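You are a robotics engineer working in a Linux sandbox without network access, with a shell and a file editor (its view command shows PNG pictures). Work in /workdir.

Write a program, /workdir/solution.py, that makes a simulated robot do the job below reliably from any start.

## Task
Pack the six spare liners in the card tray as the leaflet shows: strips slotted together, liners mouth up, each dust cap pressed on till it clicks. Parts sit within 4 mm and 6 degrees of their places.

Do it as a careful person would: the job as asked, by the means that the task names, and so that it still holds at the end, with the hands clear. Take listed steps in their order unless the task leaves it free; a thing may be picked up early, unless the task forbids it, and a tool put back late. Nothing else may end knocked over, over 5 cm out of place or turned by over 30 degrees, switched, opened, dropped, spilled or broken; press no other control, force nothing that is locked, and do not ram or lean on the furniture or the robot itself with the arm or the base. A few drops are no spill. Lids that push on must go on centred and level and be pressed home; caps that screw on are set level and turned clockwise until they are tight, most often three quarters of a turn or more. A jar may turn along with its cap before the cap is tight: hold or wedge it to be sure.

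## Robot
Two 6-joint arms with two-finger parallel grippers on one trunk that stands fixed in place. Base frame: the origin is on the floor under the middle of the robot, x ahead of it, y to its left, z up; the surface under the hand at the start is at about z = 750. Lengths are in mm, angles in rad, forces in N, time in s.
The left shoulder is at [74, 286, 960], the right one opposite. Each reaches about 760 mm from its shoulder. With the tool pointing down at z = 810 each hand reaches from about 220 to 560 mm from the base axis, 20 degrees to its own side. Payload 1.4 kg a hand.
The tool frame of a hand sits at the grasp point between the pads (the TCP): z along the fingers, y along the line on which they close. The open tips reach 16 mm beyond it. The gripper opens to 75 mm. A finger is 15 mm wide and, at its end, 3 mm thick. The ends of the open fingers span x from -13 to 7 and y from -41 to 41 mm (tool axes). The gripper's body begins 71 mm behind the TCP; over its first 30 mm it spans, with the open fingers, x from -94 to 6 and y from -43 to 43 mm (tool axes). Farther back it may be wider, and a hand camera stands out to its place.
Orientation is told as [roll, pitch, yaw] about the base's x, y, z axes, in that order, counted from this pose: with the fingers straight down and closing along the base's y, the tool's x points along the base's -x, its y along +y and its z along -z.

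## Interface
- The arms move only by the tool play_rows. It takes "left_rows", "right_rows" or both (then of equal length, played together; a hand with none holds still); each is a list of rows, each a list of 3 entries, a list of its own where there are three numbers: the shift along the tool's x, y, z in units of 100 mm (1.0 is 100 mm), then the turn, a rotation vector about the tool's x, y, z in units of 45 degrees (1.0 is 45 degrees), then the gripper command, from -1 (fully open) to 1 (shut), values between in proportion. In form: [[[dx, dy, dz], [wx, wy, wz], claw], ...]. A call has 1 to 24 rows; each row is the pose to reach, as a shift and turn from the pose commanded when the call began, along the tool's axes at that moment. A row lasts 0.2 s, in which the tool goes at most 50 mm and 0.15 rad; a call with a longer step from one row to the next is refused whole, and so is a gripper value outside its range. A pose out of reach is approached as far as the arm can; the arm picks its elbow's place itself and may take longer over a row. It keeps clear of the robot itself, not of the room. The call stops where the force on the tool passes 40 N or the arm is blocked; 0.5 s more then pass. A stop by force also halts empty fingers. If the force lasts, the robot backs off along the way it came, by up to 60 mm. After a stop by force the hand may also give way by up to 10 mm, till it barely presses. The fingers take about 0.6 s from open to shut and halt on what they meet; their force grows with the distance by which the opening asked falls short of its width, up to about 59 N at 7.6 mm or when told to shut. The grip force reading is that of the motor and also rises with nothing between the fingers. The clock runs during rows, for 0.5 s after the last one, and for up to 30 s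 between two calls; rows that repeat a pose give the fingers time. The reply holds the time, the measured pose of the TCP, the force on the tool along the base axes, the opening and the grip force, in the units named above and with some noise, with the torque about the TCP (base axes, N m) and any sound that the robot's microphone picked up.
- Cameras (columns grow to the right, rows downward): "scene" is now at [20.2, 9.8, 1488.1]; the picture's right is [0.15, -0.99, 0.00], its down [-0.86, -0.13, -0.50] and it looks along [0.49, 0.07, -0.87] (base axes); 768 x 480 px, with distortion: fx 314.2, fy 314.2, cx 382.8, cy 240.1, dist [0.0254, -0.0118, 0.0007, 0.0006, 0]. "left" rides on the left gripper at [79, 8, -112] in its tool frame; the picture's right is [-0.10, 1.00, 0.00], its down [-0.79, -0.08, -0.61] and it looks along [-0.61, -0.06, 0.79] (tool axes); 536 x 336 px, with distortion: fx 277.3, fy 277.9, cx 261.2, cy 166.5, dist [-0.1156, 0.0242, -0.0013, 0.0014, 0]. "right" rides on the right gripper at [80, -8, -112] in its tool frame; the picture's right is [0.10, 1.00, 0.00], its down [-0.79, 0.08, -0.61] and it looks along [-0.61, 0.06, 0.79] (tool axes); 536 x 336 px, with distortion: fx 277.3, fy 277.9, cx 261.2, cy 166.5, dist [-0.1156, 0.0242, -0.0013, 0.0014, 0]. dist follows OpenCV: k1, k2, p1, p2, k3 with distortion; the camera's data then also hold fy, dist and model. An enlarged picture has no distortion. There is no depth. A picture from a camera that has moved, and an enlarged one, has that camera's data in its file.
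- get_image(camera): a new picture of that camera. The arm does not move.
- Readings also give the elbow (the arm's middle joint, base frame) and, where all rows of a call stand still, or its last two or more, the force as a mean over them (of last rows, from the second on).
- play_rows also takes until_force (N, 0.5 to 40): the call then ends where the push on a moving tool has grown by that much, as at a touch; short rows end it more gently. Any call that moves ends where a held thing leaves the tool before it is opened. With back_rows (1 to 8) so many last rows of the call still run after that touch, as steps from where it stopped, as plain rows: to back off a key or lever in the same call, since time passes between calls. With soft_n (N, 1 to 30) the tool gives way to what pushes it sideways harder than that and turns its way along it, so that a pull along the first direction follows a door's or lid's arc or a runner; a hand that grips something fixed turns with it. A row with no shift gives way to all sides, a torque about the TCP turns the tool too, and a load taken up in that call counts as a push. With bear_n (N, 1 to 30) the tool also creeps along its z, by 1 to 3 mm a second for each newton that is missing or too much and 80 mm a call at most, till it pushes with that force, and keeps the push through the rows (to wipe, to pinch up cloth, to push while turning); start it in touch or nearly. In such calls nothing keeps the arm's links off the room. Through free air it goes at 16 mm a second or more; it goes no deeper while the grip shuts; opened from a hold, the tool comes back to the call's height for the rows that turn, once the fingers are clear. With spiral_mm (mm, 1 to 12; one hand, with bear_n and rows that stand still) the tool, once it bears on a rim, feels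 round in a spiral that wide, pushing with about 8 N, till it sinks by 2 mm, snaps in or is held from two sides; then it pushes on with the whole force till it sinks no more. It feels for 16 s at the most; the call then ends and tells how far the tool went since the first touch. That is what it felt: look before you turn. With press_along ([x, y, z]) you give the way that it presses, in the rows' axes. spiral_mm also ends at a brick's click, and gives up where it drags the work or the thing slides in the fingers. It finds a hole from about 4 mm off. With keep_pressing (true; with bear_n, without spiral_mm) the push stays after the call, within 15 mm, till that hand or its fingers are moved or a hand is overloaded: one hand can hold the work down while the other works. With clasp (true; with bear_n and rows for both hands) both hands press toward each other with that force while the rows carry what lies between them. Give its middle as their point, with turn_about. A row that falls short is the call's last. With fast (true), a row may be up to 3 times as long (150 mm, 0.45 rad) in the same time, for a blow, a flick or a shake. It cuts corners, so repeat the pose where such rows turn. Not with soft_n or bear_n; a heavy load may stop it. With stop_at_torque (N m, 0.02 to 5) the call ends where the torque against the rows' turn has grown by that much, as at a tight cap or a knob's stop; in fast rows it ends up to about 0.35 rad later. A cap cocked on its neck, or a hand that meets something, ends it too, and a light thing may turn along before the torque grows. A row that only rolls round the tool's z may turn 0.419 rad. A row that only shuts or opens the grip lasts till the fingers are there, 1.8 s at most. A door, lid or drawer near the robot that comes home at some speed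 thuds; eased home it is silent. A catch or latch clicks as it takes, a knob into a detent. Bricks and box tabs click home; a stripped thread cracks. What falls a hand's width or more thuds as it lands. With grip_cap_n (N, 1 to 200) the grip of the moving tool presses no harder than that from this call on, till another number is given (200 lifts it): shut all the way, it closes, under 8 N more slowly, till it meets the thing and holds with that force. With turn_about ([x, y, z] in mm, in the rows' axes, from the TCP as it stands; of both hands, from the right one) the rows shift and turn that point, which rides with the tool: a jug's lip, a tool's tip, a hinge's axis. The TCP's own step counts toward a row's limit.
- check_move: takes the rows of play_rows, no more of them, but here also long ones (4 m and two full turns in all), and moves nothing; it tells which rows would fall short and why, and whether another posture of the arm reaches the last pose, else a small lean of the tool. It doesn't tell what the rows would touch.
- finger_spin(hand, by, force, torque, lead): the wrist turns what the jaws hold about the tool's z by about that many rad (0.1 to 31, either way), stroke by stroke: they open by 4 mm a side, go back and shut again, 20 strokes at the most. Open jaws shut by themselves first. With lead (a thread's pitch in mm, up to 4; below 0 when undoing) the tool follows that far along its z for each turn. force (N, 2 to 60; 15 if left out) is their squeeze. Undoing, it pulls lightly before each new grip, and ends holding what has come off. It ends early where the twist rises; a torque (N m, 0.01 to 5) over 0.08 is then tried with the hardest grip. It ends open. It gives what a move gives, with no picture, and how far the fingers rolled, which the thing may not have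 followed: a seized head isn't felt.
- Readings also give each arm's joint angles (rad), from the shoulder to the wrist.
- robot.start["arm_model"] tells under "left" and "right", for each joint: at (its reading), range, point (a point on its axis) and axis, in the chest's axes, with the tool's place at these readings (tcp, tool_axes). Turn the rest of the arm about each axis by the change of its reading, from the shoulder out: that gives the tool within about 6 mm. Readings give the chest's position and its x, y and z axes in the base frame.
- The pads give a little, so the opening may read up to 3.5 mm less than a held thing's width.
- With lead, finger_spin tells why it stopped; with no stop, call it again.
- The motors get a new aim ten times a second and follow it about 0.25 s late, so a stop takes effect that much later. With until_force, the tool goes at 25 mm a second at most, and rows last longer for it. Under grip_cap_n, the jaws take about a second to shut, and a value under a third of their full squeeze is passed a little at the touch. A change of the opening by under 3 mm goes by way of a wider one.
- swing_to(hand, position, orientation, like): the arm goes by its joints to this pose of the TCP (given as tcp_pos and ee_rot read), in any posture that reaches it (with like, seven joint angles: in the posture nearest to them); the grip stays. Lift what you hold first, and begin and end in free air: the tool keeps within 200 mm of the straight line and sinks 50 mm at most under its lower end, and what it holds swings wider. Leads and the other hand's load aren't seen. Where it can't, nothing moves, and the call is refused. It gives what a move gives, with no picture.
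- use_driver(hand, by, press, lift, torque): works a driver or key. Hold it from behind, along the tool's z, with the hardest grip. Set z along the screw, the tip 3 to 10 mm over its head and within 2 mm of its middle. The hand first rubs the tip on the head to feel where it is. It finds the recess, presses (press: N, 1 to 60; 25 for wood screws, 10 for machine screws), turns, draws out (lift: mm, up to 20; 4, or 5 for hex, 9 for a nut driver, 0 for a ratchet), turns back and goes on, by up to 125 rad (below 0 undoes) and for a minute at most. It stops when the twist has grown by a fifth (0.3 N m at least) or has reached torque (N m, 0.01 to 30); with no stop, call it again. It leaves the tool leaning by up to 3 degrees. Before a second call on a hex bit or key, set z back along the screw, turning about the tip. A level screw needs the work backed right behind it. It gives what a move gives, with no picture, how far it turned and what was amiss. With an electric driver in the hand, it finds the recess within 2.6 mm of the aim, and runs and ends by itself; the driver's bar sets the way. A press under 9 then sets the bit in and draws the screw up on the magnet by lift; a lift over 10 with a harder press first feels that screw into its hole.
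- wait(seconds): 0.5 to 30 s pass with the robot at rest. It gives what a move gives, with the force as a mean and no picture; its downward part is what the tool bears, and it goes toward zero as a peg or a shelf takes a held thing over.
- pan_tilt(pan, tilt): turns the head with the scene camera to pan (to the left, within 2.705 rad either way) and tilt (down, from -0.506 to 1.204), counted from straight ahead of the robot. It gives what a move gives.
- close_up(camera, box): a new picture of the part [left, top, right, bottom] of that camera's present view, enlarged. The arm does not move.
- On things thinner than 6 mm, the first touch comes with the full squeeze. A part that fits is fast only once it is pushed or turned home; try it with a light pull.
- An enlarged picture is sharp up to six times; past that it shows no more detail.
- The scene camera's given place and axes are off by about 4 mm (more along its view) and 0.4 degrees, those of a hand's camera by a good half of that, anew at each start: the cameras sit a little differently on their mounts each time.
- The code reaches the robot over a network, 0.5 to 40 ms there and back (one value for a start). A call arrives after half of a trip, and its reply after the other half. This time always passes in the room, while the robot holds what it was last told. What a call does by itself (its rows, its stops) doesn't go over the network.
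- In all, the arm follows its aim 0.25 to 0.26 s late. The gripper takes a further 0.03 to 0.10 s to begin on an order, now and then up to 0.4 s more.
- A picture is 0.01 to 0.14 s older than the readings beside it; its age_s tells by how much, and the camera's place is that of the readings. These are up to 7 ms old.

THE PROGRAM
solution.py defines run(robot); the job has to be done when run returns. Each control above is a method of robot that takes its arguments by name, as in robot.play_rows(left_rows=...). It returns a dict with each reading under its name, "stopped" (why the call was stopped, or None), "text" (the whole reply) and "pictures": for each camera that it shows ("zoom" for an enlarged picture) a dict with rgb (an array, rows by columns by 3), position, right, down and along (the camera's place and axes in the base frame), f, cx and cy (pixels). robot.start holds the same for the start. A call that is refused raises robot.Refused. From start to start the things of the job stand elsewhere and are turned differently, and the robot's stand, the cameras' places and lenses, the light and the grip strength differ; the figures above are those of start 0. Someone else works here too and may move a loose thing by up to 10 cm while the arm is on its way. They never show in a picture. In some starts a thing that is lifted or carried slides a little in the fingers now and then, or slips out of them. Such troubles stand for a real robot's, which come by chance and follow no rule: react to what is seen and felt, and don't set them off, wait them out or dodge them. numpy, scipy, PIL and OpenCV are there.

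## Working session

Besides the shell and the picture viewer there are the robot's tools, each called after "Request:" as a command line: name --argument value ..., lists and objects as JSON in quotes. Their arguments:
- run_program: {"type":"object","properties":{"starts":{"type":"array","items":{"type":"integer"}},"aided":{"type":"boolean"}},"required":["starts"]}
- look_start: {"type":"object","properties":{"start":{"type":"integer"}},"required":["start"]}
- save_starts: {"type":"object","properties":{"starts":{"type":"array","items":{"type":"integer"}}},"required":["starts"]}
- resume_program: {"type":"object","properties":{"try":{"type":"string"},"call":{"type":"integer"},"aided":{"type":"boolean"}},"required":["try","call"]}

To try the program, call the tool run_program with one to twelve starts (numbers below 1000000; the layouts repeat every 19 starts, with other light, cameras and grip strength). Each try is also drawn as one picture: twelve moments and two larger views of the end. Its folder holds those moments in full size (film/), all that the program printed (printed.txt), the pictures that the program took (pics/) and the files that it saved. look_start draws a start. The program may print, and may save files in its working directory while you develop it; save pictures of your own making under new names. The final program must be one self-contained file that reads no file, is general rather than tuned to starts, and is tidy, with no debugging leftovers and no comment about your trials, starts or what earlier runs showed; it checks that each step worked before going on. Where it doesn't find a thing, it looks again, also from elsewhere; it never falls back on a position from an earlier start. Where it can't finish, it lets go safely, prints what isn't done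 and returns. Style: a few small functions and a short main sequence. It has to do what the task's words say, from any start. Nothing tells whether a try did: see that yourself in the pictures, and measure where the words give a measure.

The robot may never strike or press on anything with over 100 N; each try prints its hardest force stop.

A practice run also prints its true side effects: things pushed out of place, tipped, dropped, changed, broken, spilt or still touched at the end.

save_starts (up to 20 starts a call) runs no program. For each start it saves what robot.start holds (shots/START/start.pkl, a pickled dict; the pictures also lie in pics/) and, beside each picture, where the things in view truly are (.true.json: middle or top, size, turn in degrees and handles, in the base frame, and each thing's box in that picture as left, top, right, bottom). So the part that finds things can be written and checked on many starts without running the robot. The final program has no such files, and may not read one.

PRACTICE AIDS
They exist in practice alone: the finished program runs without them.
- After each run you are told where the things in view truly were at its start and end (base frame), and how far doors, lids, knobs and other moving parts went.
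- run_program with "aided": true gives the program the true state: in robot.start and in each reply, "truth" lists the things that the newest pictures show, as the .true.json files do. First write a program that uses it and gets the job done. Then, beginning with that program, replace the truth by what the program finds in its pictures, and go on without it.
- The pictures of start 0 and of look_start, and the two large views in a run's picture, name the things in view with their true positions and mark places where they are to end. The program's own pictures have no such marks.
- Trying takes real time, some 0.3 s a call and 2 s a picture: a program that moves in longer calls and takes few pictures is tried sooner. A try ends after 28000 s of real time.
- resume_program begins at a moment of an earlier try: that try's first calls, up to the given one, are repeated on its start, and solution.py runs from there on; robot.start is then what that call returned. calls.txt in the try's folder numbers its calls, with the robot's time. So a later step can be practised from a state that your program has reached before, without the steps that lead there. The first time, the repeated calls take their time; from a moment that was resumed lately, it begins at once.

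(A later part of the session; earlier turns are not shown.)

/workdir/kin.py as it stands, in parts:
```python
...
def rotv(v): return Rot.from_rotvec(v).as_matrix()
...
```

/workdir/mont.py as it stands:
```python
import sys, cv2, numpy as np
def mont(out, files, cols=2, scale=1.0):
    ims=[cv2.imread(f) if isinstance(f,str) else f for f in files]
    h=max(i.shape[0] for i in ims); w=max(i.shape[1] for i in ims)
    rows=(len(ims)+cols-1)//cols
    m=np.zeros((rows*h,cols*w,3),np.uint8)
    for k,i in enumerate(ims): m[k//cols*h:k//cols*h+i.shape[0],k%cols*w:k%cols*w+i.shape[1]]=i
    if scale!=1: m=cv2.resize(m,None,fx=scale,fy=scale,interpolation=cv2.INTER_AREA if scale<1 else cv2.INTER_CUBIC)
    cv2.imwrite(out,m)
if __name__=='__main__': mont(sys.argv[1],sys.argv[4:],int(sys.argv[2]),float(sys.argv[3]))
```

Request:
run_program --starts '[0,3,8,13]' --aided true

```text
start 0: the program ran to its end; ended at 134 s after 156 calls; force stops 0; side effects: none; picture: runs/006_start0/film.png
truly, at the start (base frame, mm): brown card tray middle [430.0, -77.0, 777.0], turned -62.0 degrees; long card strip middle [560.0, -320.0, 789.0], turned -90.0 degrees; short card strip middle [470.0, -320.0, 789.0], turned -90.0 degrees; short card strip middle [515.0, -320.0, 789.0], turned -90.0 degrees; spare glass liner middle [683.0, 171.0, 812.0], turned 131.0 degrees; spare glass liner middle [544.0, 430.0, 812.0], turned -168.0 degrees; spare glass liner middle [360.0, 129.0, 812.0], turned 77.0 degrees; spare glass liner middle [618.0, 257.0, 812.0], turned -85.0 degrees; spare glass liner middle [359.0, 420.0, 812.0], turned -69.0 degrees; spare glass liner middle [327.0, 286.0, 812.0], turned -132.0 degrees; yellow dust cap middle [520.0, -475.0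, 758.0], turned 81.0 degrees; yellow dust cap middle [616.0, -356.0, 758.0], turned -84.0 degrees; yellow dust cap middle [624.0, -239.0, 758.0], turned 176.0 degrees; yellow dust cap middle [319.0, -395.0, 758.0], turned -61.0 degrees; yellow dust cap middle [334.0, -307.0, 758.0], turned -24.0 degrees; yellow dust cap middle [259.0, -210.0, 758.0], turned -65.0 degrees
truly, at the end (base frame, mm): brown card tray middle [430.0, -77.0, 777.0], turned -62.0 degrees; long card strip middle [560.0, -320.0, 789.0], turned -90.0 degrees; short card strip middle [470.0, -320.0, 789.0], turned -90.0 degrees; short card strip middle [515.0, -320.0, 789.0], turned -90.0 degrees; spare glass liner middle [683.0, 171.0, 812.0], turned 131.0 degrees; spare glass liner middle [544.0, 430.0, 812.0], turned -168.0 degrees; spare glass liner middle [360.0, 129.0, 812.0], turned 77.0 degrees; spare glass liner middle [618.0, 257.0, 812.0], turned -85.0 degrees; spare glass liner middle [359.0, 420.0, 812.0], turned -69.0 degrees; spare glass liner middle [327.0, 286.0, 812.0], turned -132.0 degrees; yellow dust cap middle [520.0, -475.0, 758.0], turned 81.0 degrees; yellow dust cap middle [616.0, -356.0, 758.0], turned -84.0 degrees; yellow dust cap middle [624.0, -239.0, 758.0], turned 176.0 degrees; yellow dust cap middle [319.0, -395.0, 758.0], turned -61.0 degrees; yellow dust cap middle [334.0, -307.0, 758.0], turned -24.0 degrees; yellow dust cap middle [259.0, -210.0, 758.0], turned -65.0 degrees

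start 3: the program ran to its end; ended at 134 s after 155 calls; force stops 0; side effects: none; picture: runs/006_start3/film.png
truly, at the start (base frame, mm): brown card tray middle [446.0, 33.0, 777.0], turned -89.0 degrees; long card strip middle [560.0, -220.0, 789.0], turned -90.0 degrees; short card strip middle [470.0, -220.0, 789.0], turned -90.0 degrees; short card strip middle [515.0, -220.0, 789.0], turned -90.0 degrees; spare glass liner middle [290.0, 510.0, 812.0], turned 161.0 degrees; spare glass liner middle [291.0, 37.0, 812.0], turned 177.0 degrees; spare glass liner middle [302.0, 342.0, 812.0], turned -174.0 degrees; spare glass liner middle [318.0, 224.0, 812.0], turned -145.0 degrees; spare glass liner middle [698.0, 388.0, 812.0], turned -136.0 degrees; spare glass liner middle [586.0, 70.0, 812.0], turned -116.0 degrees; yellow dust cap middle [267.0, -46.0, 758.0], turned -11.0 degrees; yellow dust cap middle [447.0, -374.0, 758.0], turned 19.0 degrees; yellow dust cap middle [333.0, -240.0, 758.0], turned -100.0 degrees; yellow dust cap middle [594.0, -74.0, 758.0], turned -48.0 degrees; yellow dust cap middle [307.0, -124.0, 758.0], turned 64.0 degrees; yellow dust cap middle [316.0, -307.0, 758.0], turned -159.0 degrees
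truly, at the end (base frame, mm): brown card tray middle [446.0, 33.0, 777.0], turned -89.0 degrees; long card strip middle [560.0, -220.0, 789.0], turned -90.0 degrees; short card strip middle [470.0, -220.0, 789.0], turned -90.0 degrees; short card strip middle [515.0, -220.0, 789.0], turned -90.0 degrees; spare glass liner middle [290.0, 510.0, 812.0], turned 161.0 degrees; spare glass liner middle [291.0, 37.0, 812.0], turned 177.0 degrees; spare glass liner middle [302.0, 342.0, 812.0], turned -174.0 degrees; spare glass liner middle [318.0, 224.0, 812.0], turned -145.0 degrees; spare glass liner middle [698.0, 388.0, 812.0], turned -136.0 degrees; spare glass liner middle [586.0, 70.0, 812.0], turned -116.0 degrees; yellow dust cap middle [267.0, -46.0, 758.0], turned -11.0 degrees; yellow dust cap middle [447.0, -374.0, 758.0], turned 19.0 degrees; yellow dust cap middle [333.0, -240.0, 758.0], turned -100.0 degrees; yellow dust cap middle [594.0, -74.0, 758.0], turned -48.0 degrees; yellow dust cap middle [307.0, -124.0, 758.0], turned 64.0 degrees; yellow dust cap middle [316.0, -307.0, 758.0], turned -159.0 degrees

start 8: the program ran to its end; ended at 137 s after 155 calls; force stops 0; side effects: none; picture: runs/006_start8/film.png
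truly, at the start (base frame, mm): brown card tray middle [410.0, 13.0, 777.0], turned 90.0 degrees; long card strip middle [610.0, -220.0, 789.0], turned -90.0 degrees; short card strip middle [520.0, -220.0, 789.0], turned -90.0 degrees; short card strip middle [565.0, -220.0, 789.0], turned -90.0 degrees; spare glass liner middle [353.0, 362.0, 812.0], turned -102.0 degrees; spare glass liner middle [565.0, 89.0, 812.0], turned 97.0 degrees; spare glass liner middle [423.0, 167.0, 812.0], turned 7.0 degrees; spare glass liner middle [382.0, 273.0, 812.0], turned 32.0 degrees; spare glass liner middle [401.0, 508.0, 812.0], turned -144.0 degrees; spare glass liner middle [720.0, 402.0, 812.0], turned 153.0 degrees; yellow dust cap middle [433.0, -138.0, 758.0], turned 37.0 degrees; yellow dust cap middle [529.0, -103.0, 758.0], turned 48.0 degrees; yellow dust cap middle [435.0, -403.0, 758.0], turned -114.0 degrees; yellow dust cap middle [548.0, -13.0, 758.0], turned 38.0 degrees; yellow dust cap middle [712.0, -196.0, 758.0], turned 92.0 degrees; yellow dust cap middle [325.0, -200.0, 758.0], turned -7.0 degrees
truly, at the end (base frame, mm): brown card tray middle [410.0, 13.0, 777.0], turned 90.0 degrees; long card strip middle [610.0, -220.0, 789.0], turned -90.0 degrees; short card strip middle [520.0, -220.0, 789.0], turned -90.0 degrees; short card strip middle [565.0, -220.0, 789.0], turned -90.0 degrees; spare glass liner middle [353.0, 362.0, 812.0], turned -102.0 degrees; spare glass liner middle [565.0, 89.0, 812.0], turned 97.0 degrees; spare glass liner middle [423.0, 167.0, 812.0], turned 7.0 degrees; spare glass liner middle [382.0, 273.0, 812.0], turned 32.0 degrees; spare glass liner middle [401.0, 508.0, 812.0], turned -144.0 degrees; spare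 glass liner middle [720.0, 402.0, 812.0], turned 153.0 degrees; yellow dust cap middle [433.0, -138.0, 758.0], turned 37.0 degrees; yellow dust cap middle [529.0, -103.0, 758.0], turned 48.0 degrees; yellow dust cap middle [435.0, -403.0, 758.0], turned -114.0 degrees; yellow dust cap middle [548.0, -13.0, 758.0], turned 38.0 degrees; yellow dust cap middle [712.0, -196.0, 758.0], turned 92.0 degrees; yellow dust cap middle [325.0, -200.0, 758.0], turned -7.0 degrees

start 13: the program ran to its end; ended at 134 s after 155 calls; force stops 0; side effects: none; picture: runs/006_start13/film.png
truly, at the start (base frame, mm): brown card tray middle [322.0, 21.0, 777.0], turned 174.0 degrees; long card strip middle [510.0, -220.0, 789.0], turned -90.0 degrees; short card strip middle [420.0, -220.0, 789.0], turned -90.0 degrees; short card strip middle [465.0, -220.0, 789.0], turned -90.0 degrees; spare glass liner middle [281.0, 164.0, 812.0], turned 36.0 degrees; spare glass liner middle [485.0, 542.0, 812.0], turned 121.0 degrees; spare glass liner middle [292.0, 312.0, 812.0], turned -175.0 degrees; spare glass liner middle [553.0, 312.0, 812.0], turned 104.0 degrees; spare glass liner middle [592.0, 438.0, 812.0], turned -161.0 degrees; spare glass liner middle [506.0, 115.0, 812.0], turned 149.0 degrees; yellow dust cap middle [267.0, -301.0, 758.0], turned 10.0 degrees; yellow dust cap middle [480.0, -78.0, 758.0], turned -170.0 degrees; yellow dust cap middle [386.0, -113.0, 758.0], turned 169.0 degrees; yellow dust cap middle [350.0, -415.0, 758.0], turned 166.0 degrees; yellow dust cap middle [343.0, -328.0, 758.0], turned -4.0 degrees; yellow dust cap middle [229.0, -209.0, 758.0], turned -165.0 degrees
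truly, at the end (base frame, mm): brown card tray middle [322.0, 21.0, 777.0], turned 174.0 degrees; long card strip middle [510.0, -220.0, 789.0], turned -90.0 degrees; short card strip middle [420.0, -220.0, 789.0], turned -90.0 degrees; short card strip middle [465.0, -220.0, 789.0], turned -90.0 degrees; spare glass liner middle [281.0, 164.0, 812.0], turned 36.0 degrees; spare glass liner middle [485.0, 542.0, 812.0], turned 121.0 degrees; spare glass liner middle [292.0, 312.0, 812.0], turned -175.0 degrees; spare glass liner middle [553.0, 312.0, 812.0], turned 104.0 degrees; spare glass liner middle [592.0, 438.0, 812.0], turned -161.0 degrees; spare glass liner middle [506.0, 115.0, 812.0], turned 149.0 degrees; yellow dust cap middle [267.0, -301.0, 758.0], turned 10.0 degrees; yellow dust cap middle [480.0, -78.0, 758.0], turned -170.0 degrees; yellow dust cap middle [386.0, -113.0, 758.0], turned 169.0 degrees; yellow dust cap middle [350.0, -415.0, 758.0], turned 166.0 degrees; yellow dust cap middle [343.0, -328.0, 758.0], turned -4.0 degrees; yellow dust cap middle [229.0, -209.0, 758.0], turned -165.0 degrees
```

```bash
cd /workdir; cut -c1-600 runs/006_start0/log.txt | sed -n '1,6p;17,22p;33,80p'
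```

```text
refused it found no way there; nothing moved
left [413.08  12.02 921.06] [-2.88  2.58  2.04] [-3.28  2.18  1.14] [ 0.08 -0.93  0.93  0.09  0.44 -0.43] [-2.6, 1.7, 0.1] 9.6
left [266.11   1.59 974.57] [ 1.39 -4.39 -0.17] [ 1.29 -4.39 -0.27] [-0.04  0.57 -0.51 -0.49 -0.33  0.46] [0.3, -2.3, 0.0] 13.6
left [302.84 -53.07 975.73] [-3.04 -1.83  1.77] [-3.04 -1.83  1.87] [ 0.24 -1.11  1.22 -1.04 -0.67  0.34] [-1.6, 3.7, -0.8] 16.4
left [281.56 -52.22 939.58] [-2.66 -2.38 -2.38] [-2.56 -2.28 -2.38] [ 0.2   0.62 -0.45  0.32 -0.7  -0.61] [0.4, -1.9, 0.5] 19.7
left [358.56 -15.57 976.42] [-0.56 -0.13  1.88] [-0.36 -0.03  2.08] [ 0.39 -0.44  0.44 -0.46  0.78  0.54] [-1.8, 2.0, -1.4] 24.0
left [362.38   3.88 966.51] [-0.28 -0.28 -4.91] [-0.38 -0.28 -4.91] [-0.16  0.76 -0.28  0.25 -0.7   0.39] [2.1, -1.7, 0.1] 59.9
right [ 430.21 -143.49  937.37] [ 1.49 -0.21  2.93] [ 0.49 -0.11  1.83] [ 0.16 -0.63  0.41 -0.41  0.35 -0.39] [-2.6, -0.6, -0.1] 67.2
right [ 366.13 -240.62  976.77] [ 1.27 -0.08 -0.87] [ 1.07  0.12 -0.47] [ 0.25  0.46 -0.52  0.2   0.41  0.51] [2.3, 1.1, 0.4] 70.7
right [ 393.04 -106.28  989.58] [-1.94 -0.12  2.52] [-1.94 -0.02  2.62] [ 0.06 -0.77  0.65 -0.22 -0.37 -0.53] [-3.3, -2.9, -2.2] 74.2
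right [284.99 -87.8  925.09] [ 0.81  2.4  -1.49] [ 0.31  0.9  -2.79] [-0.02  0.84 -0.49  0.16 -0.25  0.23] [0.0, 1.5, -0.4] 77.3
right [315.93 -82.18 960.46] [-0.33 -0.62  0.94] [-0.23 -0.62  0.94] [ 0.22 -0.56  0.63 -0.63  0.44  0.44] [-1.4, -1.0, 0.2] 81.6
right [ 298.62 -184.87  957.42] [ 0.88 -0.63 -0.02] [ 0.78 -0.73 -0.12] [ 0.03  0.32 -0.47  0.44  0.27 -0.4 ] [1.2, 0.4, 1.4] 119.7
{'stopped': None, 'text': 'right hand would fall short: row 2 (row 2: joint 4 at its end (1 is at the shoulder); short by 309.0 mm and 0.0 rad; no clear posture reaches the last pose from here)', 'right hand would fall short': 'row 2 (row 2: joint 4 at its end (1 is at the shoulder); short by 309.0 mm and 0.0 rad; no clear posture reaches the last pose from here)', 'truth': [{'name': 'brown card tray', 'centre': [430.0, -77.0, 777.0], 'size': [208.0, 143.0, 54.0], 'yaw': -62.0, 'tilt': 0, 'foot_top_z': [750.0, 804.0]}, {'name': 'long card strip', 'centre': [560.0, -320.0, 789.0], 'size': [200.
[ 381.5 -200.   930. ] [381.0, -199.1, 934.4] [-0.19 -0.83 -0.09  0.25 -0.64 -0.19] [-0.9, -0.7, 1.0] 104.1 125.0 []
[ 383. -200.  930.] [381.1, -199.3, 932.4] [-0.1  -0.73  0.23  0.24 -0.61 -0.11] [-0.6, -0.4, -1.0] 104.9 125.6 []
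[ 384.5 -200.   930. ] [380.8, -199.6, 930.9] [-0.01 -0.74  0.56  0.23 -0.58 -0.14] [-2.5, -0.5, -1.1] 105.6 126.1 []
[ 386. -200.  930.] [381.1, -200.0, 929.0] [-0.04 -0.65  0.83  0.21 -0.55 -0.06] [-2.4, -0.5, -0.6] 106.3 126.6 []
[ 387.5 -200.   930. ] [382.2, -199.5, 928.9] [ 0.04 -0.6   0.82  0.19 -0.52  0.02] [-3.0, -1.0, -1.4] 107.1 127.2 []
[ 389. -200.  930.] [383.8, -199.3, 929.2] [ 0.13 -0.62  0.87  0.17 -0.48  0.09] [-1.1, -0.5, -0.2] 107.8 127.7 []
[ 387.5 -200.   930. ] [383.9, -199.6, 929.2] [-0.01 -0.32  0.54  0.19 -0.52  0.01] [-1.8, -0.4, -1.0] 108.5 128.2 []
[ 386. -200.  930.] [383.6, -198.8, 929.2] [ 0.07 -0.13  0.21  0.2  -0.55 -0.06] [0.0, 0.0, -0.6] 109.3 128.7 []
[ 384.5 -200.   930. ] [383.6, -198.8, 929.2] [-0.01  0.17 -0.01  0.22 -0.58 -0.14] [0.1, 0.4, 0.0] 110.0 129.9 []
[ 383. -200.  930.] [383.4, -198.8, 928.8] [-0.1   0.47 -0.34  0.24 -0.61 -0.22] [1.7, -0.5, 0.4] 110.7 130.5 []
[ 381.5 -200.   930. ] [381.9, -199.0, 928.3] [-0.18  0.61 -0.38  0.26 -0.64 -0.31] [2.7, 1.3, 0.3] 111.5 131.1 []
[ 380. -200.  930.] [381.7, -198.9, 928.2] [-0.16  0.9  -0.59  0.27 -0.68 -0.39] [3.8, 1.0, 0.7] 112.2 131.6 []
[ 378.5 -200.   930. ] [379.9, -199.4, 927.9] [-0.25  0.86 -0.51  0.16 -0.71 -0.47] [2.9, 1.6, 1.5] 112.9 132.1 []
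[ 377. -200.  930.] [377.5, -199.4, 927.8] [-0.16  0.71 -0.38  0.17 -0.62 -0.44] [0.6, -0.9, -0.1] 113.7 132.7 []
[ 377.  -198.5  930. ] [377.4, -198.6, 927.9] [-0.2   0.59 -0.25  0.13 -0.61 -0.63] [2.1, 1.0, -0.3] 114.4 133.2 []
[ 377. -197.  930.] [376.8, -197.5, 927.6] [-0.29  0.48 -0.12  0.09 -0.65 -0.64] [1.3, 1.0, 0.0] 115.1 133.7 []
[ 377.  -195.5  930. ] [376.3, -195.7, 927.9] [-0.2   0.37 -0.    0.05 -0.63 -0.6 ] [1.4, -0.3, 0.4] 115.9 134.9 []
[ 377. -194.  930.] [376.2, -194.3, 927.9] [-0.18  0.26  0.13  0.   -0.61 -0.62] [-0.2, 0.4, -0.2] 116.6 135.5 []
[ 377.  -192.5  930. ] [375.9, -193.2, 928.0] [-0.32  0.13  0.26 -0.05 -0.71 -0.69] [0.2, 0.2, 0.1] 117.3 136.0 []
[ 377. -191.  930.] [375.4, -191.8, 928.0] [-0.18  0.01  0.39 -0.09 -0.69 -0.64] [-0.4, -0.6, -0.4] 118.1 136.6 []
[ 377.  -192.5  930. ] [375.6, -192.3, 928.0] [-0.04  0.14  0.26 -0.05 -0.59 -0.4 ] [-0.3, -0.2, -0.3] 118.8 137.2 []
[ 377. -194.  930.] [375.8, -193.1, 928.2] [-0.01  0.25  0.13 -0.   -0.5  -0.21] [0.6, 0.0, -0.2] 119.5 137.7 []
[ 377.  -195.5  930. ] [375.8, -193.4, 928.1] [ 0.25  0.37  0.    0.04 -0.4   0.03] [-0.1, 0.8, -0.1] 120.3 138.2 []
[ 377. -197.  930.] [376.4, -194.8, 928.0] [ 0.23  0.48 -0.13  0.08 -0.31  0.27] [2.2, 0.9, 0.1] 121.0 138.8 []
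[ 377.  -198.5  930. ] [377.0, -197.1, 927.9] [ 0.09  0.6  -0.25  0.13 -0.21  0.17] [0.4, 0.6, 0.1] 121.7 139.3 []
[ 377. -200.  930.] [377.4, -198.2, 927.8] [ 0.18  0.71 -0.37  0.17 -0.11  0.25] [1.7, 0.5, 0.4] 122.5 140.5 []
[ 377.  -201.5  930. ] [377.8, -199.9, 928.0] [ 0.21  0.7  -0.5   0.21 -0.02  0.26] [1.5, 0.7, 0.2] 123.2 141.0 []
[ 377. -203.  930.] [377.1, -201.6, 928.2] [ 0.19  0.58 -0.38  0.25  0.08  0.34] [2.0, 0.6, 0.0] 123.9 141.6 []
[ 377.  -203.   931.5] [377.1, -201.6, 928.3] [ 0.19  0.66 -0.11 -0.09  0.08  0.34] [1.3, 0.7, 0.2] 124.7 142.2 []
[ 377. -203.  933.] [377.1, -201.7, 928.4] [ 0.19  0.72  0.17 -0.44  0.08  0.34] [0.6, 0.9, -0.5] 125.4 142.8 []
[ 377.  -203.   934.5] [377.1, -201.7, 929.0] [ 0.19  0.73  0.45 -0.67  0.08  0.34] [2.1, 0.0, -0.4] 126.1 143.4 []
[ 377. -203.  936.] [376.1, -202.2, 928.7] [ 0.19  0.8   0.73 -0.72  0.08  0.34] [0.2, 0.5, -1.7] 126.8 143.9 []
[ 377.  -203.   937.5] [375.3, -202.4, 929.6] [ 0.19  0.74  0.89 -0.78  0.08  0.23] [-1.8, -0.7, -1.2] 127.6 144.5 []
[ 377. -203.  939.] [375.1, -202.9, 931.9] [ 0.19  0.57  0.89 -0.61  0.08  0.23] [-1.0, 0.1, -0.3] 128.3 145.1 []
[ 377.  -203.   937.5] [375.1, -202.8, 931.9] [ 0.19  0.51  0.61 -0.27  0.08  0.23] [-0.4, 1.2, -1.3] 129.1 146.4 []
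[ 377. -203.  936.] [375.1, -202.8, 931.9] [0.19 0.45 0.32 0.08 0.08 0.23] [0.7, -0.9, 0.2] 129.8 146.9 []
[ 377.  -203.   934.5] [375.2, -202.8, 931.9] [0.19 0.39 0.04 0.3  0.08 0.23] [0.2, 1.4, 0.0] 130.5 147.5 []
[ 377. -203.  933.] [376.0, -202.6, 932.0] [ 0.19  0.32 -0.23  0.42  0.08  0.11] [2.6, -0.1, 1.4] 131.2 148.1 []
[ 377.  -203.   931.5] [377.0, -202.5, 931.6] [ 0.08  0.25 -0.39  0.42  0.08  0.11] [1.5, 1.4, 0.4] 132.0 148.6 []
[ 377. -203.  930.] [376.6, -202.9, 930.5] [ 0.08  0.18 -0.38  0.42 -0.03  0.11] [2.4, 1.8, 1.1] 132.7 149.3 []
[ 377.  -203.   928.5] [376.8, -202.4, 929.1] [ 0.08  0.11 -0.37  0.48  0.08  0.11] [1.3, 0.4, 1.2] 133.4 149.8 []
[ 377. -203.  927.] [377.6, -202.4, 929.4] [ 0.08  0.04 -0.64  0.66  0.08  0.11] [1.5, 1.1, 0.5] 134.2 150.4 []
```

```bash
cd /workdir; cat > /tmp/a.py <<'E'
import sys; sys.path.insert(0,'/workdir')
from mont import *; import pickle
d=pickle.load(open('runs/006_start3/data.pkl','rb'))
mont('v/a.png',[o['pic']['rgb'][...,::-1] for o in d['obs'][::4]][:6],3)
mont('v/b.png',[o['zoom']['rgb'][...,::-1] for o in d['obs'] if o['zoom']][1:7],2)
E
python3 /tmp/a.py
```

```text
(no output)
```

View /workdir/v/a.png

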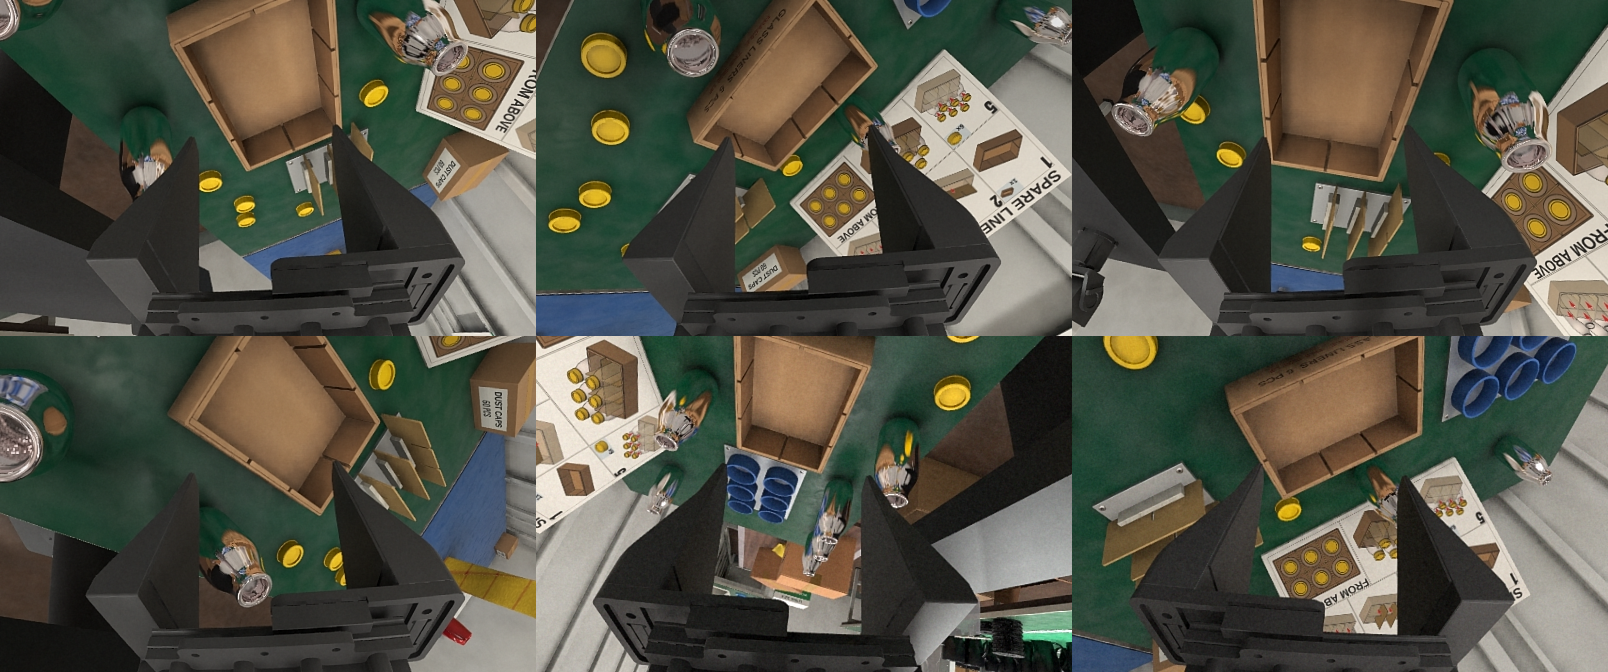

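View /workdir/v/b.png

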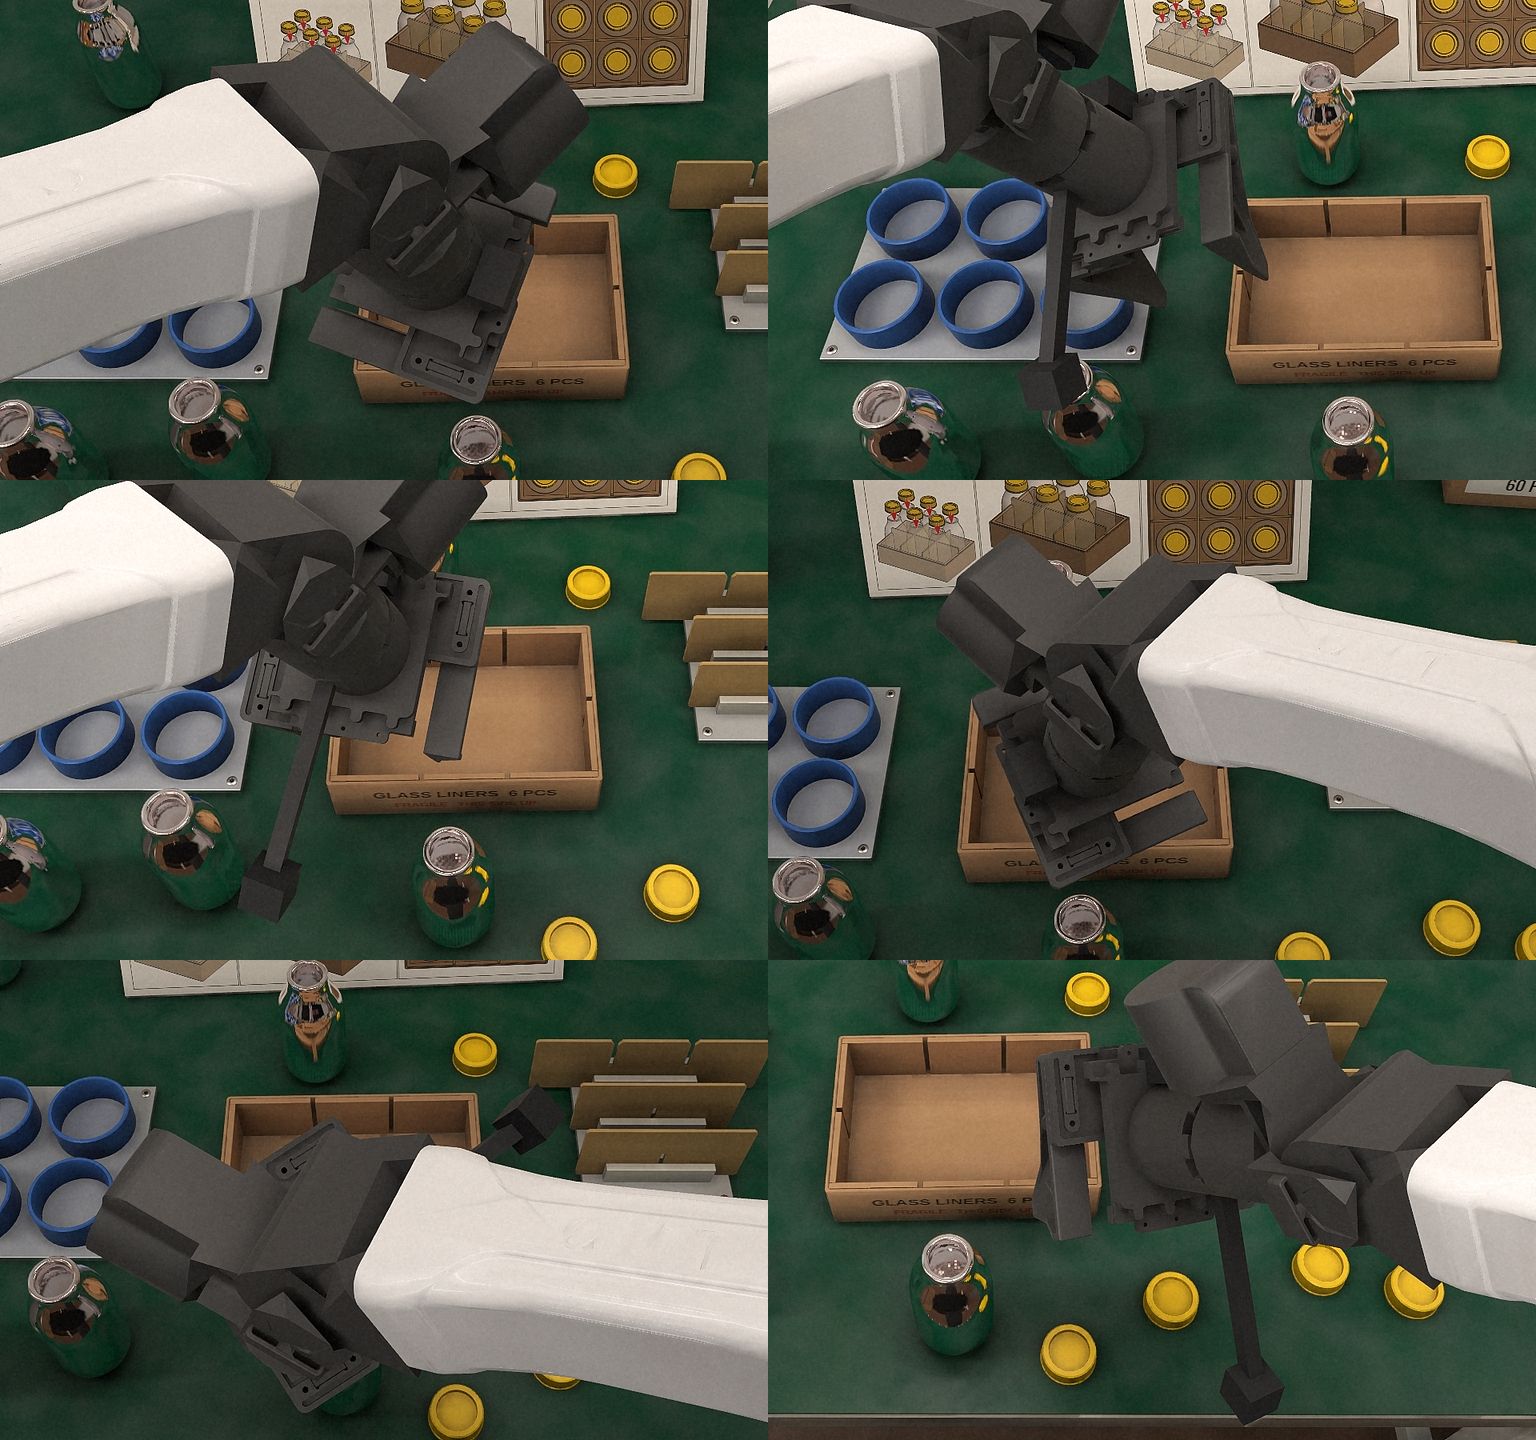

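```bash
cd /workdir; cat > vis.py <<'E'
import numpy as np, cv2, json
from kin import *
class View:
    def __init__(s,p):
        s.rgb=p['rgb']; s.pos=np.array(p['position'],float)
        s.R=Rot.from_matrix(np.array([p['right'],p['down'],p['along']]).T).as_matrix()
        s.f=np.array([p['f'],p.get('fy',p['f'])]); s.c=np.array([p['cx'],p['cy']]); s.dist=np.array(p.get('dist',np.zeros(5)),float)
    def project(s,P,pos=None,R=None):
        pos=s.pos if pos is None else pos; R=s.R if R is None else R
        q=(np.asarray(P,float)-pos)@R; x,y=q[...,0]/q[...,2],q[...,1]/q[...,2]
        k1,k2,p1,p2,k3=s.dist; r=x*x+y*y; g=1+k1*r+k2*r*r
        return np.stack([x*g+2*p1*x*y+p2*(r+2*x*x),y*g+p1*(r+2*y*y)+2*p2*x*y],-1)*s.f+s.c
    def sample(s,P):
        uv=s.project(P).astype(np.float32); return cv2.remap(s.rgb,uv[...,0],uv[...,1],cv2.INTER_CUBIC)
def load(f):
    p=json.load(open(f[:-4]+'.json')); p['rgb']=cv2.imread(f)[...,::-1].copy(); return View(p)
E
cat > /tmp/a.py <<'E'
import sys; sys.path.insert(0,'/workdir')
from vis import *; from mont import *; import pickle
def rect(v,o,ex,ey,w,h,s):
    X,Y=np.meshgrid(np.arange(-w*s,w*s)/s,np.arange(-h*s,h*s)/s)
    im=v.sample(np.array(o)+X[...,None]*np.array(ex)+Y[...,None]*np.array(ey))[...,::-1].copy()
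    im=np.clip(im*1.4,0,255).astype(np.uint8)
    for x in range(-w//10*10,w,10):
        for y in range(-h//10*10,h,10):
            cv2.circle(im,(int((x+w)*s),int((y+h)*s)),2 if x%50==0 and y%50==0 else 1,(255,0,255),-1)
    return im
v=load('runs/003_start0/pics/010_zoom.png'); a=np.radians(-62)
i1=rect(v,[430,-77,804],[np.cos(a),np.sin(a),0],[np.sin(a),-np.cos(a),0],120,85,6)
v=load('runs/003_start0/pics/011_zoom.png')
i2=rect(v,[560,-320,789],[0,-1,0],[0,0,-1],120,45,6)
cv2.imwrite('v/a.png',np.vstack([i1,i2]))
E
python3 /tmp/a.py
```

```text
(no output)
```

View /workdir/v/a.png

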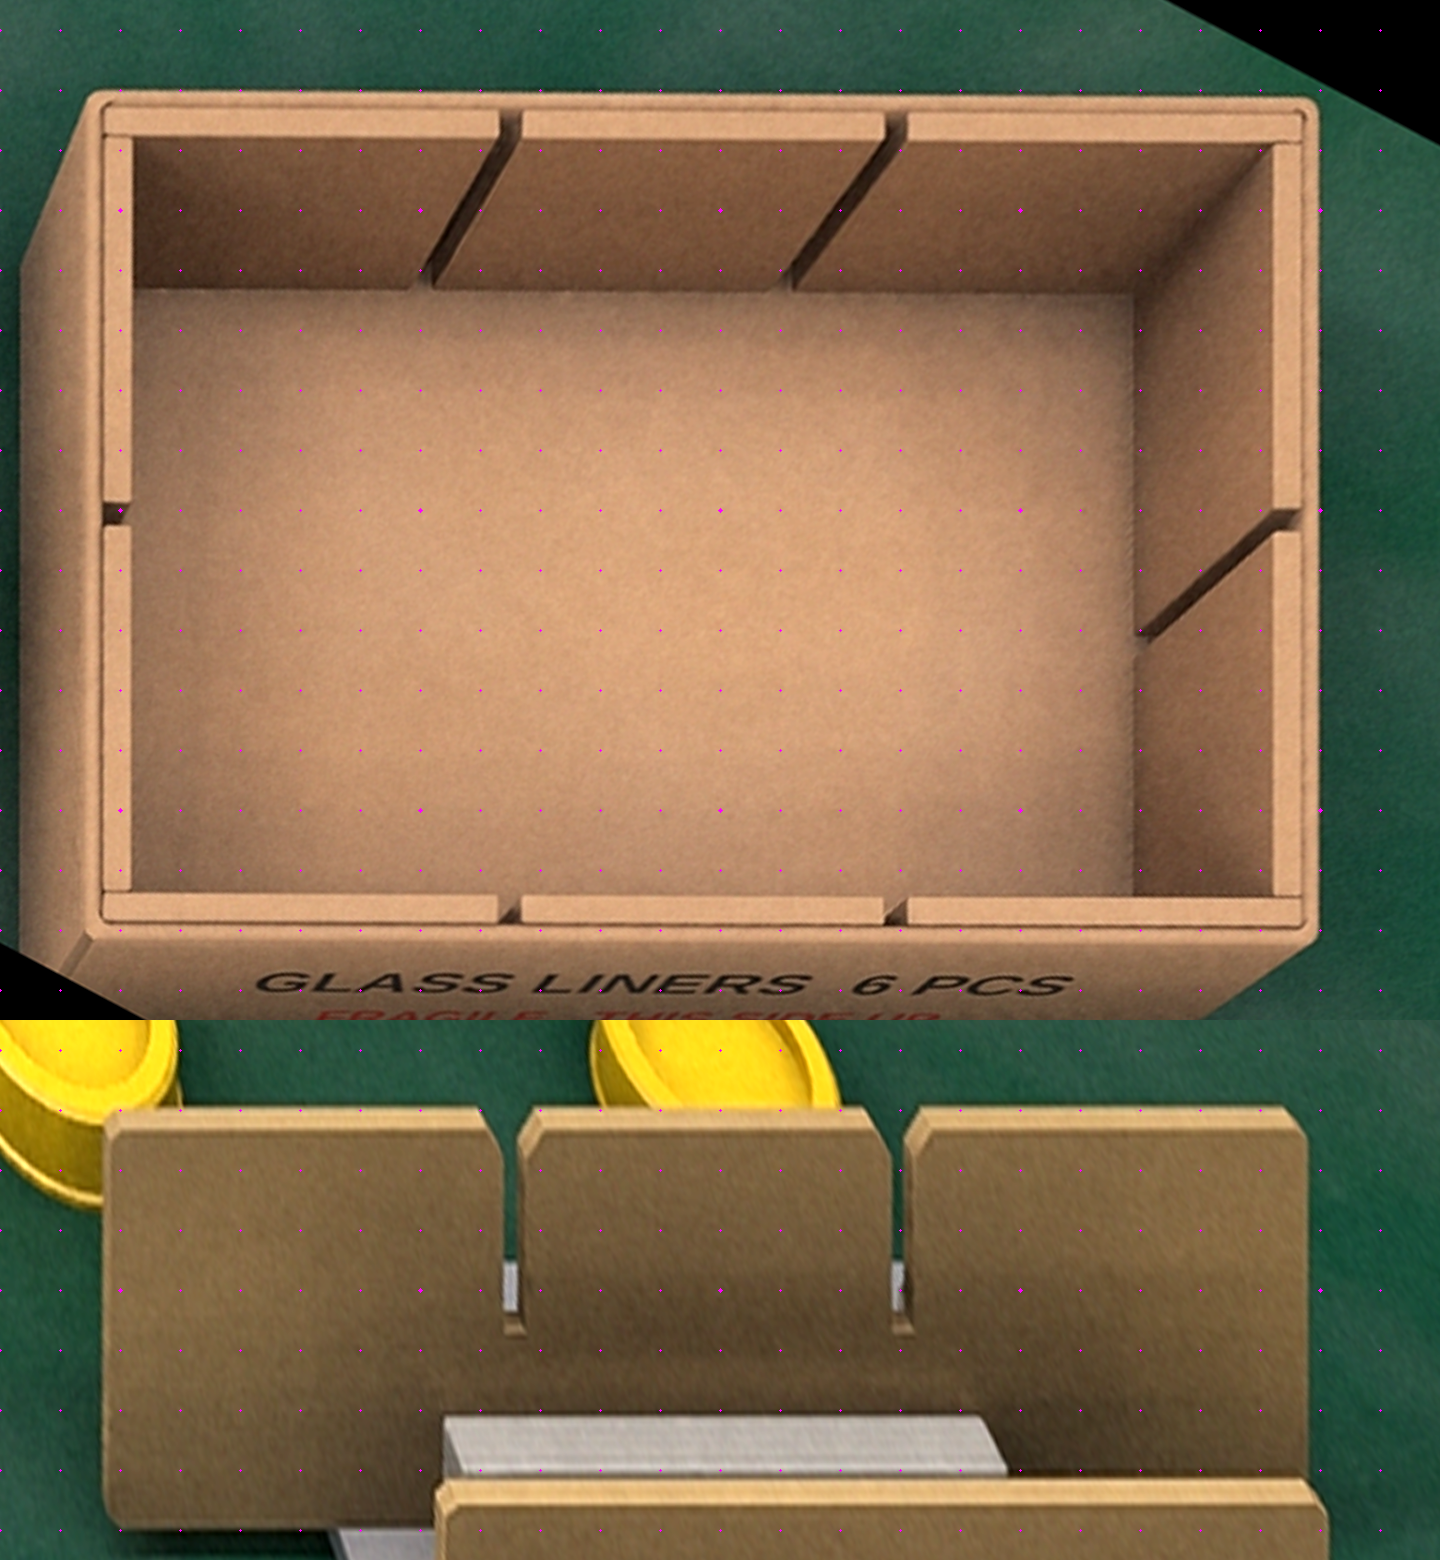

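```bash
cd /workdir; cat > fit0.py <<'E'
from vis import *
from scipy.optimize import least_squares
def line(a,b,bright,step=5,trim=2):
    a,b=np.array(a,float),np.array(b,float); L=np.linalg.norm(b-a); t=(b-a)/L
    s=np.linspace(trim,L-trim,max(2,int(L/step)))
    return np.hstack([a+s[:,None]*t,np.tile(t,(len(s),1)),np.tile(bright,(len(s),1))])
def tray_edges(eye):
    E=[]
    for ax,(o,i,o2,i2) in enumerate([(104,96,71.5,63.5),(71.5,63.5,104,96)]):
        for g in (1,-1):
            n=np.eye(3)[ax]*g; t=np.eye(3)[1-ax]; z=np.array([0,0,1.])
            if eye@n<o: E.append(line(n*(o-.3)-t*o2+z*53.7,n*(o-.3)+t*o2+z*53.7,-n,trim=4))
            else:
                E.append(line(n*o-t*o2+z*.5,n*o+t*o2+z*.5,z,trim=4))
            E.append(line(n*i-t*i2+z*54,n*i+t*i2+z*54,n))
    return np.vstack(E)
def chan(v):
    f=cv2.GaussianBlur(v.rgb.astype(np.float32),(0,0),0.8)
    return np.log(f[...,0]+25)
def handmask(v,p,R,w):
    m=np.zeros(v.rgb.shape[:2],np.uint8)
    for g in (1,-1):
        P=[[x,g*(w/2+y),z] for xs,ys,z in (((-14,5),(-2,5),19),((-50,0),(-3,36),-71)) for x in xs for y in ys]
        cv2.fillConvexPoly(m,cv2.convexHull(v.project(p+np.array(P)@R.T).astype(np.int32)),1)
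    P=[[x,y,z] for x in (-94,6) for y in (-60,60) for z in (-69,-110)]
    cv2.fillConvexPoly(m,cv2.convexHull(v.project(p+np.array(P)@R.T).astype(np.int32)),1)
    return m
def look(im,uv): 
    uv=uv.astype(np.float32); return cv2.remap(im,uv[...,0],uv[...,1],cv2.INTER_LINEAR)
def fitcam(v,o,Rt,mask,coarse=45):
    E=tray_edges((v.pos-o)@Rt); P=o+E[:,:3]@Rt.T; T=E[:,3:6]@Rt.T; B=E[:,6:]@Rt.T
    c=chan(v); G=np.dstack([cv2.Sobel(c,-1,1,0),cv2.Sobel(c,-1,0,1)])/8*(1-mask)[...,None]
    pos,R=v.pos.copy(),v.R.copy()
    def geo(pos,R):
        uv=v.project(P,pos,R); t=v.project(P+T,pos,R)-uv; n=t[:,::-1]*[1,-1]; n/=np.linalg.norm(n,axis=1)[:,None]
        return uv,n*np.sign(((v.project(P+B,pos,R)-uv)*n).sum(1))[:,None]
    Gs=cv2.GaussianBlur(G,(0,0),2.5); best=(-1,)
    for rz in np.radians(np.arange(-6,7,2)):
        R1=v.R@rotv([0,0,rz]); uv,n=geo(pos,R1)
        S=np.stack(np.meshgrid(*[np.arange(-coarse,coarse+1,3)]*2),-1).reshape(-1,2)
        sc=np.clip((look(Gs,uv[None]+S[:,None])*n).sum(-1),0,0.08).sum(1); k=sc.argmax()
        if sc[k]>best[0]: best=(sc[k],R1@rotv([S[k,1]/v.f[0],-S[k,0]/v.f[0],0]))
    R=best[1]
    for rng in (14,10,6,4,3,2,2):
        uv,n=geo(pos,R); s=np.arange(-rng,rng+.01,.25)
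        g=(look(G,uv[:,None]+s[None,:,None]*n[:,None])*n[:,None]).sum(-1)
        g=cv2.GaussianBlur(g,(9,1),2)
        k=g.argmax(1); ok=(g.max(1)>0.015)&(k>0)&(k<len(s)-1)
        tgt=(uv+s[k][:,None]*n)[ok]
        f=lambda x:np.r_[((v.project(P[ok],pos+x[:3],rotv(x[3:]/200)@R)-tgt)*n[ok]).sum(1),(pos+x[:3]-v.pos)/10*(rng/4)]
        r=least_squares(f,np.zeros(6),loss='cauchy',f_scale=rng/4)
        pos,R=pos+r.x[:3],rotv(r.x[3:]/200)@R
    res=r.fun[:-3]
    return pos,R,(np.abs(res)<0.7).sum(),ok.sum(),np.median(np.abs(res)),np.linalg.inv(r.jac.T@r.jac)*0.3**2,geo(pos,R)[0]
if __name__=='__main__':
    import pickle,sys; from mont import mont
    np.set_printoptions(precision=1,suppress=True,linewidth=170)
    for st in (0,3,8,13):
        d=pickle.load(open(f'runs/006_start{st}/data.pkl','rb')); t=[t for t in d['truth'] if 'tray' in t['name']][0]
        o=np.array(t['centre'])-[0,0,27]; Rt=rotv([0,0,np.radians(t['yaw'])]); ims=[]; out=[]
        v=View(d['tray']); pos,R,n,m,e,C,uv=fitcam(v,o,Rt,np.zeros(v.rgb.shape[:2],np.uint8))
        print('scene',pos-v.pos,np.degrees(Rot.from_matrix(R@v.R.T).as_rotvec()),n,m,round(e,2))
        for ob in d['obs']:
            v=View(ob['pic']); s=ob['side']; p=np.array(ob['r'][s+'_tcp_pos']); Rr=rpy(ob['r'][s+'_ee_rot'])
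            mask=handmask(v,p,Rr,75)
            pos,R,n,m,e,C,uv=fitcam(v,o,Rt,mask)
            dR=R@v.R.T; pt=pos+dR@(p-v.pos)
            if st==3: print(s,pt-p,np.degrees(Rot.from_matrix(dR).as_rotvec()),'tool',(pt-p)@Rr,np.degrees(Rot.from_matrix(dR).as_rotvec())@Rr,n,m,round(e,2),np.sqrt(np.diag(C))[:3])
            out.append(dict(side=s,q=np.array(ob['r'][s+'_joint angles'])[[0,1,3,4,5,6]],qc=ob['q'],p=p,R=Rr,pt=pt,Rt=dR@Rr,n=n,m=m,C=C,cam=v.pos,camt=pos))
            im=v.rgb[...,::-1].copy(); im[mask>0,0]+=60
            for u in uv: cv2.circle(im,tuple(np.clip(u,-999,999).round().astype(int)),1,(255,0,255),-1)
            ims.append(im)
        pickle.dump(out,open(f'v/cal{st}.pkl','wb'))
        if st==3: mont('v/a.png',ims[1::5][:6],3)
E
python3 fit0.py
```

```text
scene [0.2 0.6 6. ] [-0.3  0.1  0.2] 245 257 0.25
scene [11.1  0.7 -1.3] [-0.2  0.6 -0.3] 191 253 0.27
left [-0.5 13.1 -6.8] [ 2.9  2.8 -0. ] tool [14.  -4.4  0.9] [ 3.3  2.3 -0.3] 186 213 0.25 [0.8 0.2 0.4]
left [-1.5  3.8 -2.8] [ 2.2  3.9 -0.3] tool [-0.5  4.9  0.2] [-3.6  2.2 -1.4] 198 209 0.26 [0.3 0.3 0.3]
left [ 2.5 17.1 -4.5] [ 3.8  1.3 -0. ] tool [ 8.9 15.   3.5] [-2.   2.9  2. ] 169 212 0.27 [0.4 0.6 0.6]
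left [ 3.1 12.4  3.3] [ 3.4  1.4 -0.9] tool [ 6.2 11.6  1.6] [-1.3  2.6  2.4] 172 188 0.28 [0.3 1.  0.3]
left [ 3.2 16.3  0.3] [ 3.9  1.5 -0.3] tool [ 7.7 14.4  2.8] [-1.8  3.1  2.2] 184 214 0.26 [0.3 0.9 0.6]
left [ 2.5 15.8 -7.8] [ 3.8  1.3 -0.2] tool [-4.2 15.7  7.3] [-3.3 -0.   2.4] 176 213 0.27 [0.2 0.8 0.3]
left [1.6 5.4 2.7] [ 2.5  4.3 -0.6] tool [-0.8  3.9 -4.8] [-1.8  4.4 -1.4] 209 251 0.27 [0.6 0.4 0.4]
left [ 4.9 16.  -2.1] [ 3.8  2.6 -0.2] tool [16.6 -1.8  2.2] [3.7 2.3 1.5] 204 208 0.24 [0.5 0.5 0.3]
left [-0.9 11.1 -0.3] [ 2.9  2.7 -0.5] tool [10.7  1.6 -2.5] [ 1.9  3.5 -0.3] 174 183 0.27 [0.9 0.3 0.3]
left [-0.9 13.5 -4.5] [ 3.   3.2 -0. ] tool [13.7  3.8 -0.6] [ 1.9  4.  -0.3] 217 231 0.25 [0.3 0.2 0.3]
left [-1.6  6.8 -6.8] [3.  3.3 0. ] tool [-3.6  8.3  3.5] [-4.5  0.2 -0.1] 183 194 0.29 [0.2 0.7 0.3]
left [-3.2  6.3 -4.8] [ 2.6  3.7 -0.1] tool [3.4 7.8 0.5] [-3.   3.3 -0.8] 226 251 0.25 [0.3 0.4 0.4]
left [ 5.2 16.4 -8.4] [3.4 3.  0. ] tool [ 15.3 -10.8   3.9] [4.5 0.4 0.8] 189 196 0.24 [0.4 0.3 0.3]
left [-1.   4.2 -2.6] [ 2.2  4.  -0.3] tool [-0.5  5.   0. ] [-3.4  2.7 -1.2] 221 253 0.25 [0.4 0.5 0.4]
left [-1.1 13.2 -6.5] [3.1 2.6 0.2] tool [ 6.  13.4  1.8] [-2.5  3.2  0.4] 202 237 0.25 [0.4 0.5 0.6]
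left [-1.4 12.4 -4.7] [3.8 2.2 0.4] tool [ 5.2 12.1  1.9] [-3.2  2.9  1. ] 161 198 0.47 [0.4 0.9 0.6]
right [-4.6 -3.5 -2.7] [ 1.6  1.3 -1.4] tool [3.3 5.5 0.2] [-0.2 -1.4  2. ] 220 227 0.26 [0.8 0.2 0.5]
right [5.2 1.7 7.8] [ 0.9  4.3 -1.6] tool [-2.9  6.3 -6.5] [0.4 3.4 3.2] 183 209 0.24 [0.6 0.6 0.3]
right [-3.5 -4.7 -7. ] [ 0.8  1.3 -1.9] tool [-0.4  6.5  6.4] [-0.5 -1.3  2. ] 182 193 0.46 [1.4 1.5 0.5]
right [-2.7 -5.6 -7.4] [ 0.8  1.7 -1.3] tool [3.4 7.3 5.2] [-1.2 -0.9  1.7] 168 178 0.28 [0.6 0.4 0.4]
right [-6.   3.2  1.2] [ 0.6  2.  -1.1] tool [ 6.4  1.7 -1.8] [0.4 1.5 1.8] 183 226 0.27 [0.3 0.8 0.4]
right [-4.7 -3.  -2.1] [ 1.8  1.  -0.8] tool [-0.4  5.9 -1. ] [ 0.7 -1.4  1.6] 178 210 0.47 [1.  0.3 0.6]
right [-3.  -5.3 -7.4] [ 0.3  1.9 -0.8] tool [3.8 8.4 2.7] [-1.9 -0.1  0.9] 165 182 0.26 [0.6 1.6 0.6]
right [-3.8 -2.3 -7.2] [ 0.1  1.8 -1.1] tool [-2.1  7.4  3.6] [-1.8 -0.5  1. ] 171 181 0.25 [0.4 1.1 0.6]
right [-4.1 -4.9 -6.4] [ 1.   1.5 -1.6] tool [3.1 6.8 5.1] [-1.1 -1.1  1.9] 173 182 0.26 [1.  0.7 0.5]
right [-4.1 -2.5  0.1] [ 1.6  1.1 -0.6] tool [-0.8  3.7 -2.9] [ 0.4 -1.1  1.6] 186 225 0.41 [0.7 0.3 0.5]
right [-4.8 -4.2 -3.9] [ 1.4  1.  -1. ] tool [2.3 7.1 0.2] [ 0.3 -1.2  1.7] 167 184 0.28 [0.7 0.2 0.4]
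right [-7.8 -0.9 -1.1] [ 0.7  1.9 -0.4] tool [ 7.   1.4 -3.5] [-0.6  1.4  1.5] 164 219 0.27 [0.3 0.4 0.5]
right [-2.9 -6.6 -7.4] [ 0.9  1.3 -2. ] tool [2.2 7.4 6.9] [-0.7 -1.2  2.1] 176 182 0.27 [1.1 1.  0.4]
right [-6.  -0.9 -5.5] [ 0.5  2.  -1.6] tool [7.  2.8 3. ] [-0.9  1.7  1.7] 190 227 0.47 [0.3 0.8 0.4]
right [-2.8  1.9 -1.8] [ 1.   2.1 -1.3] tool [ 3.2 -1.6  1.2] [1.2 1.6 1.7] 172 193 0.27 [0.4 1.1 0.4]
right [-6.9 -1.2  0.2] [ 1.   1.9 -0.6] tool [ 3.4  5.3 -3. ] [-1.4  0.2  1.7] 179 217 0.26 [0.4 0.4 0.6]
scene [ 7.1 -3.9  2.4] [0.5 0.7 0.7] 202 259 0.46
scene [-3.1  0.  -4.8] [-0.5 -0.3  0.4] 222 232 0.26
```

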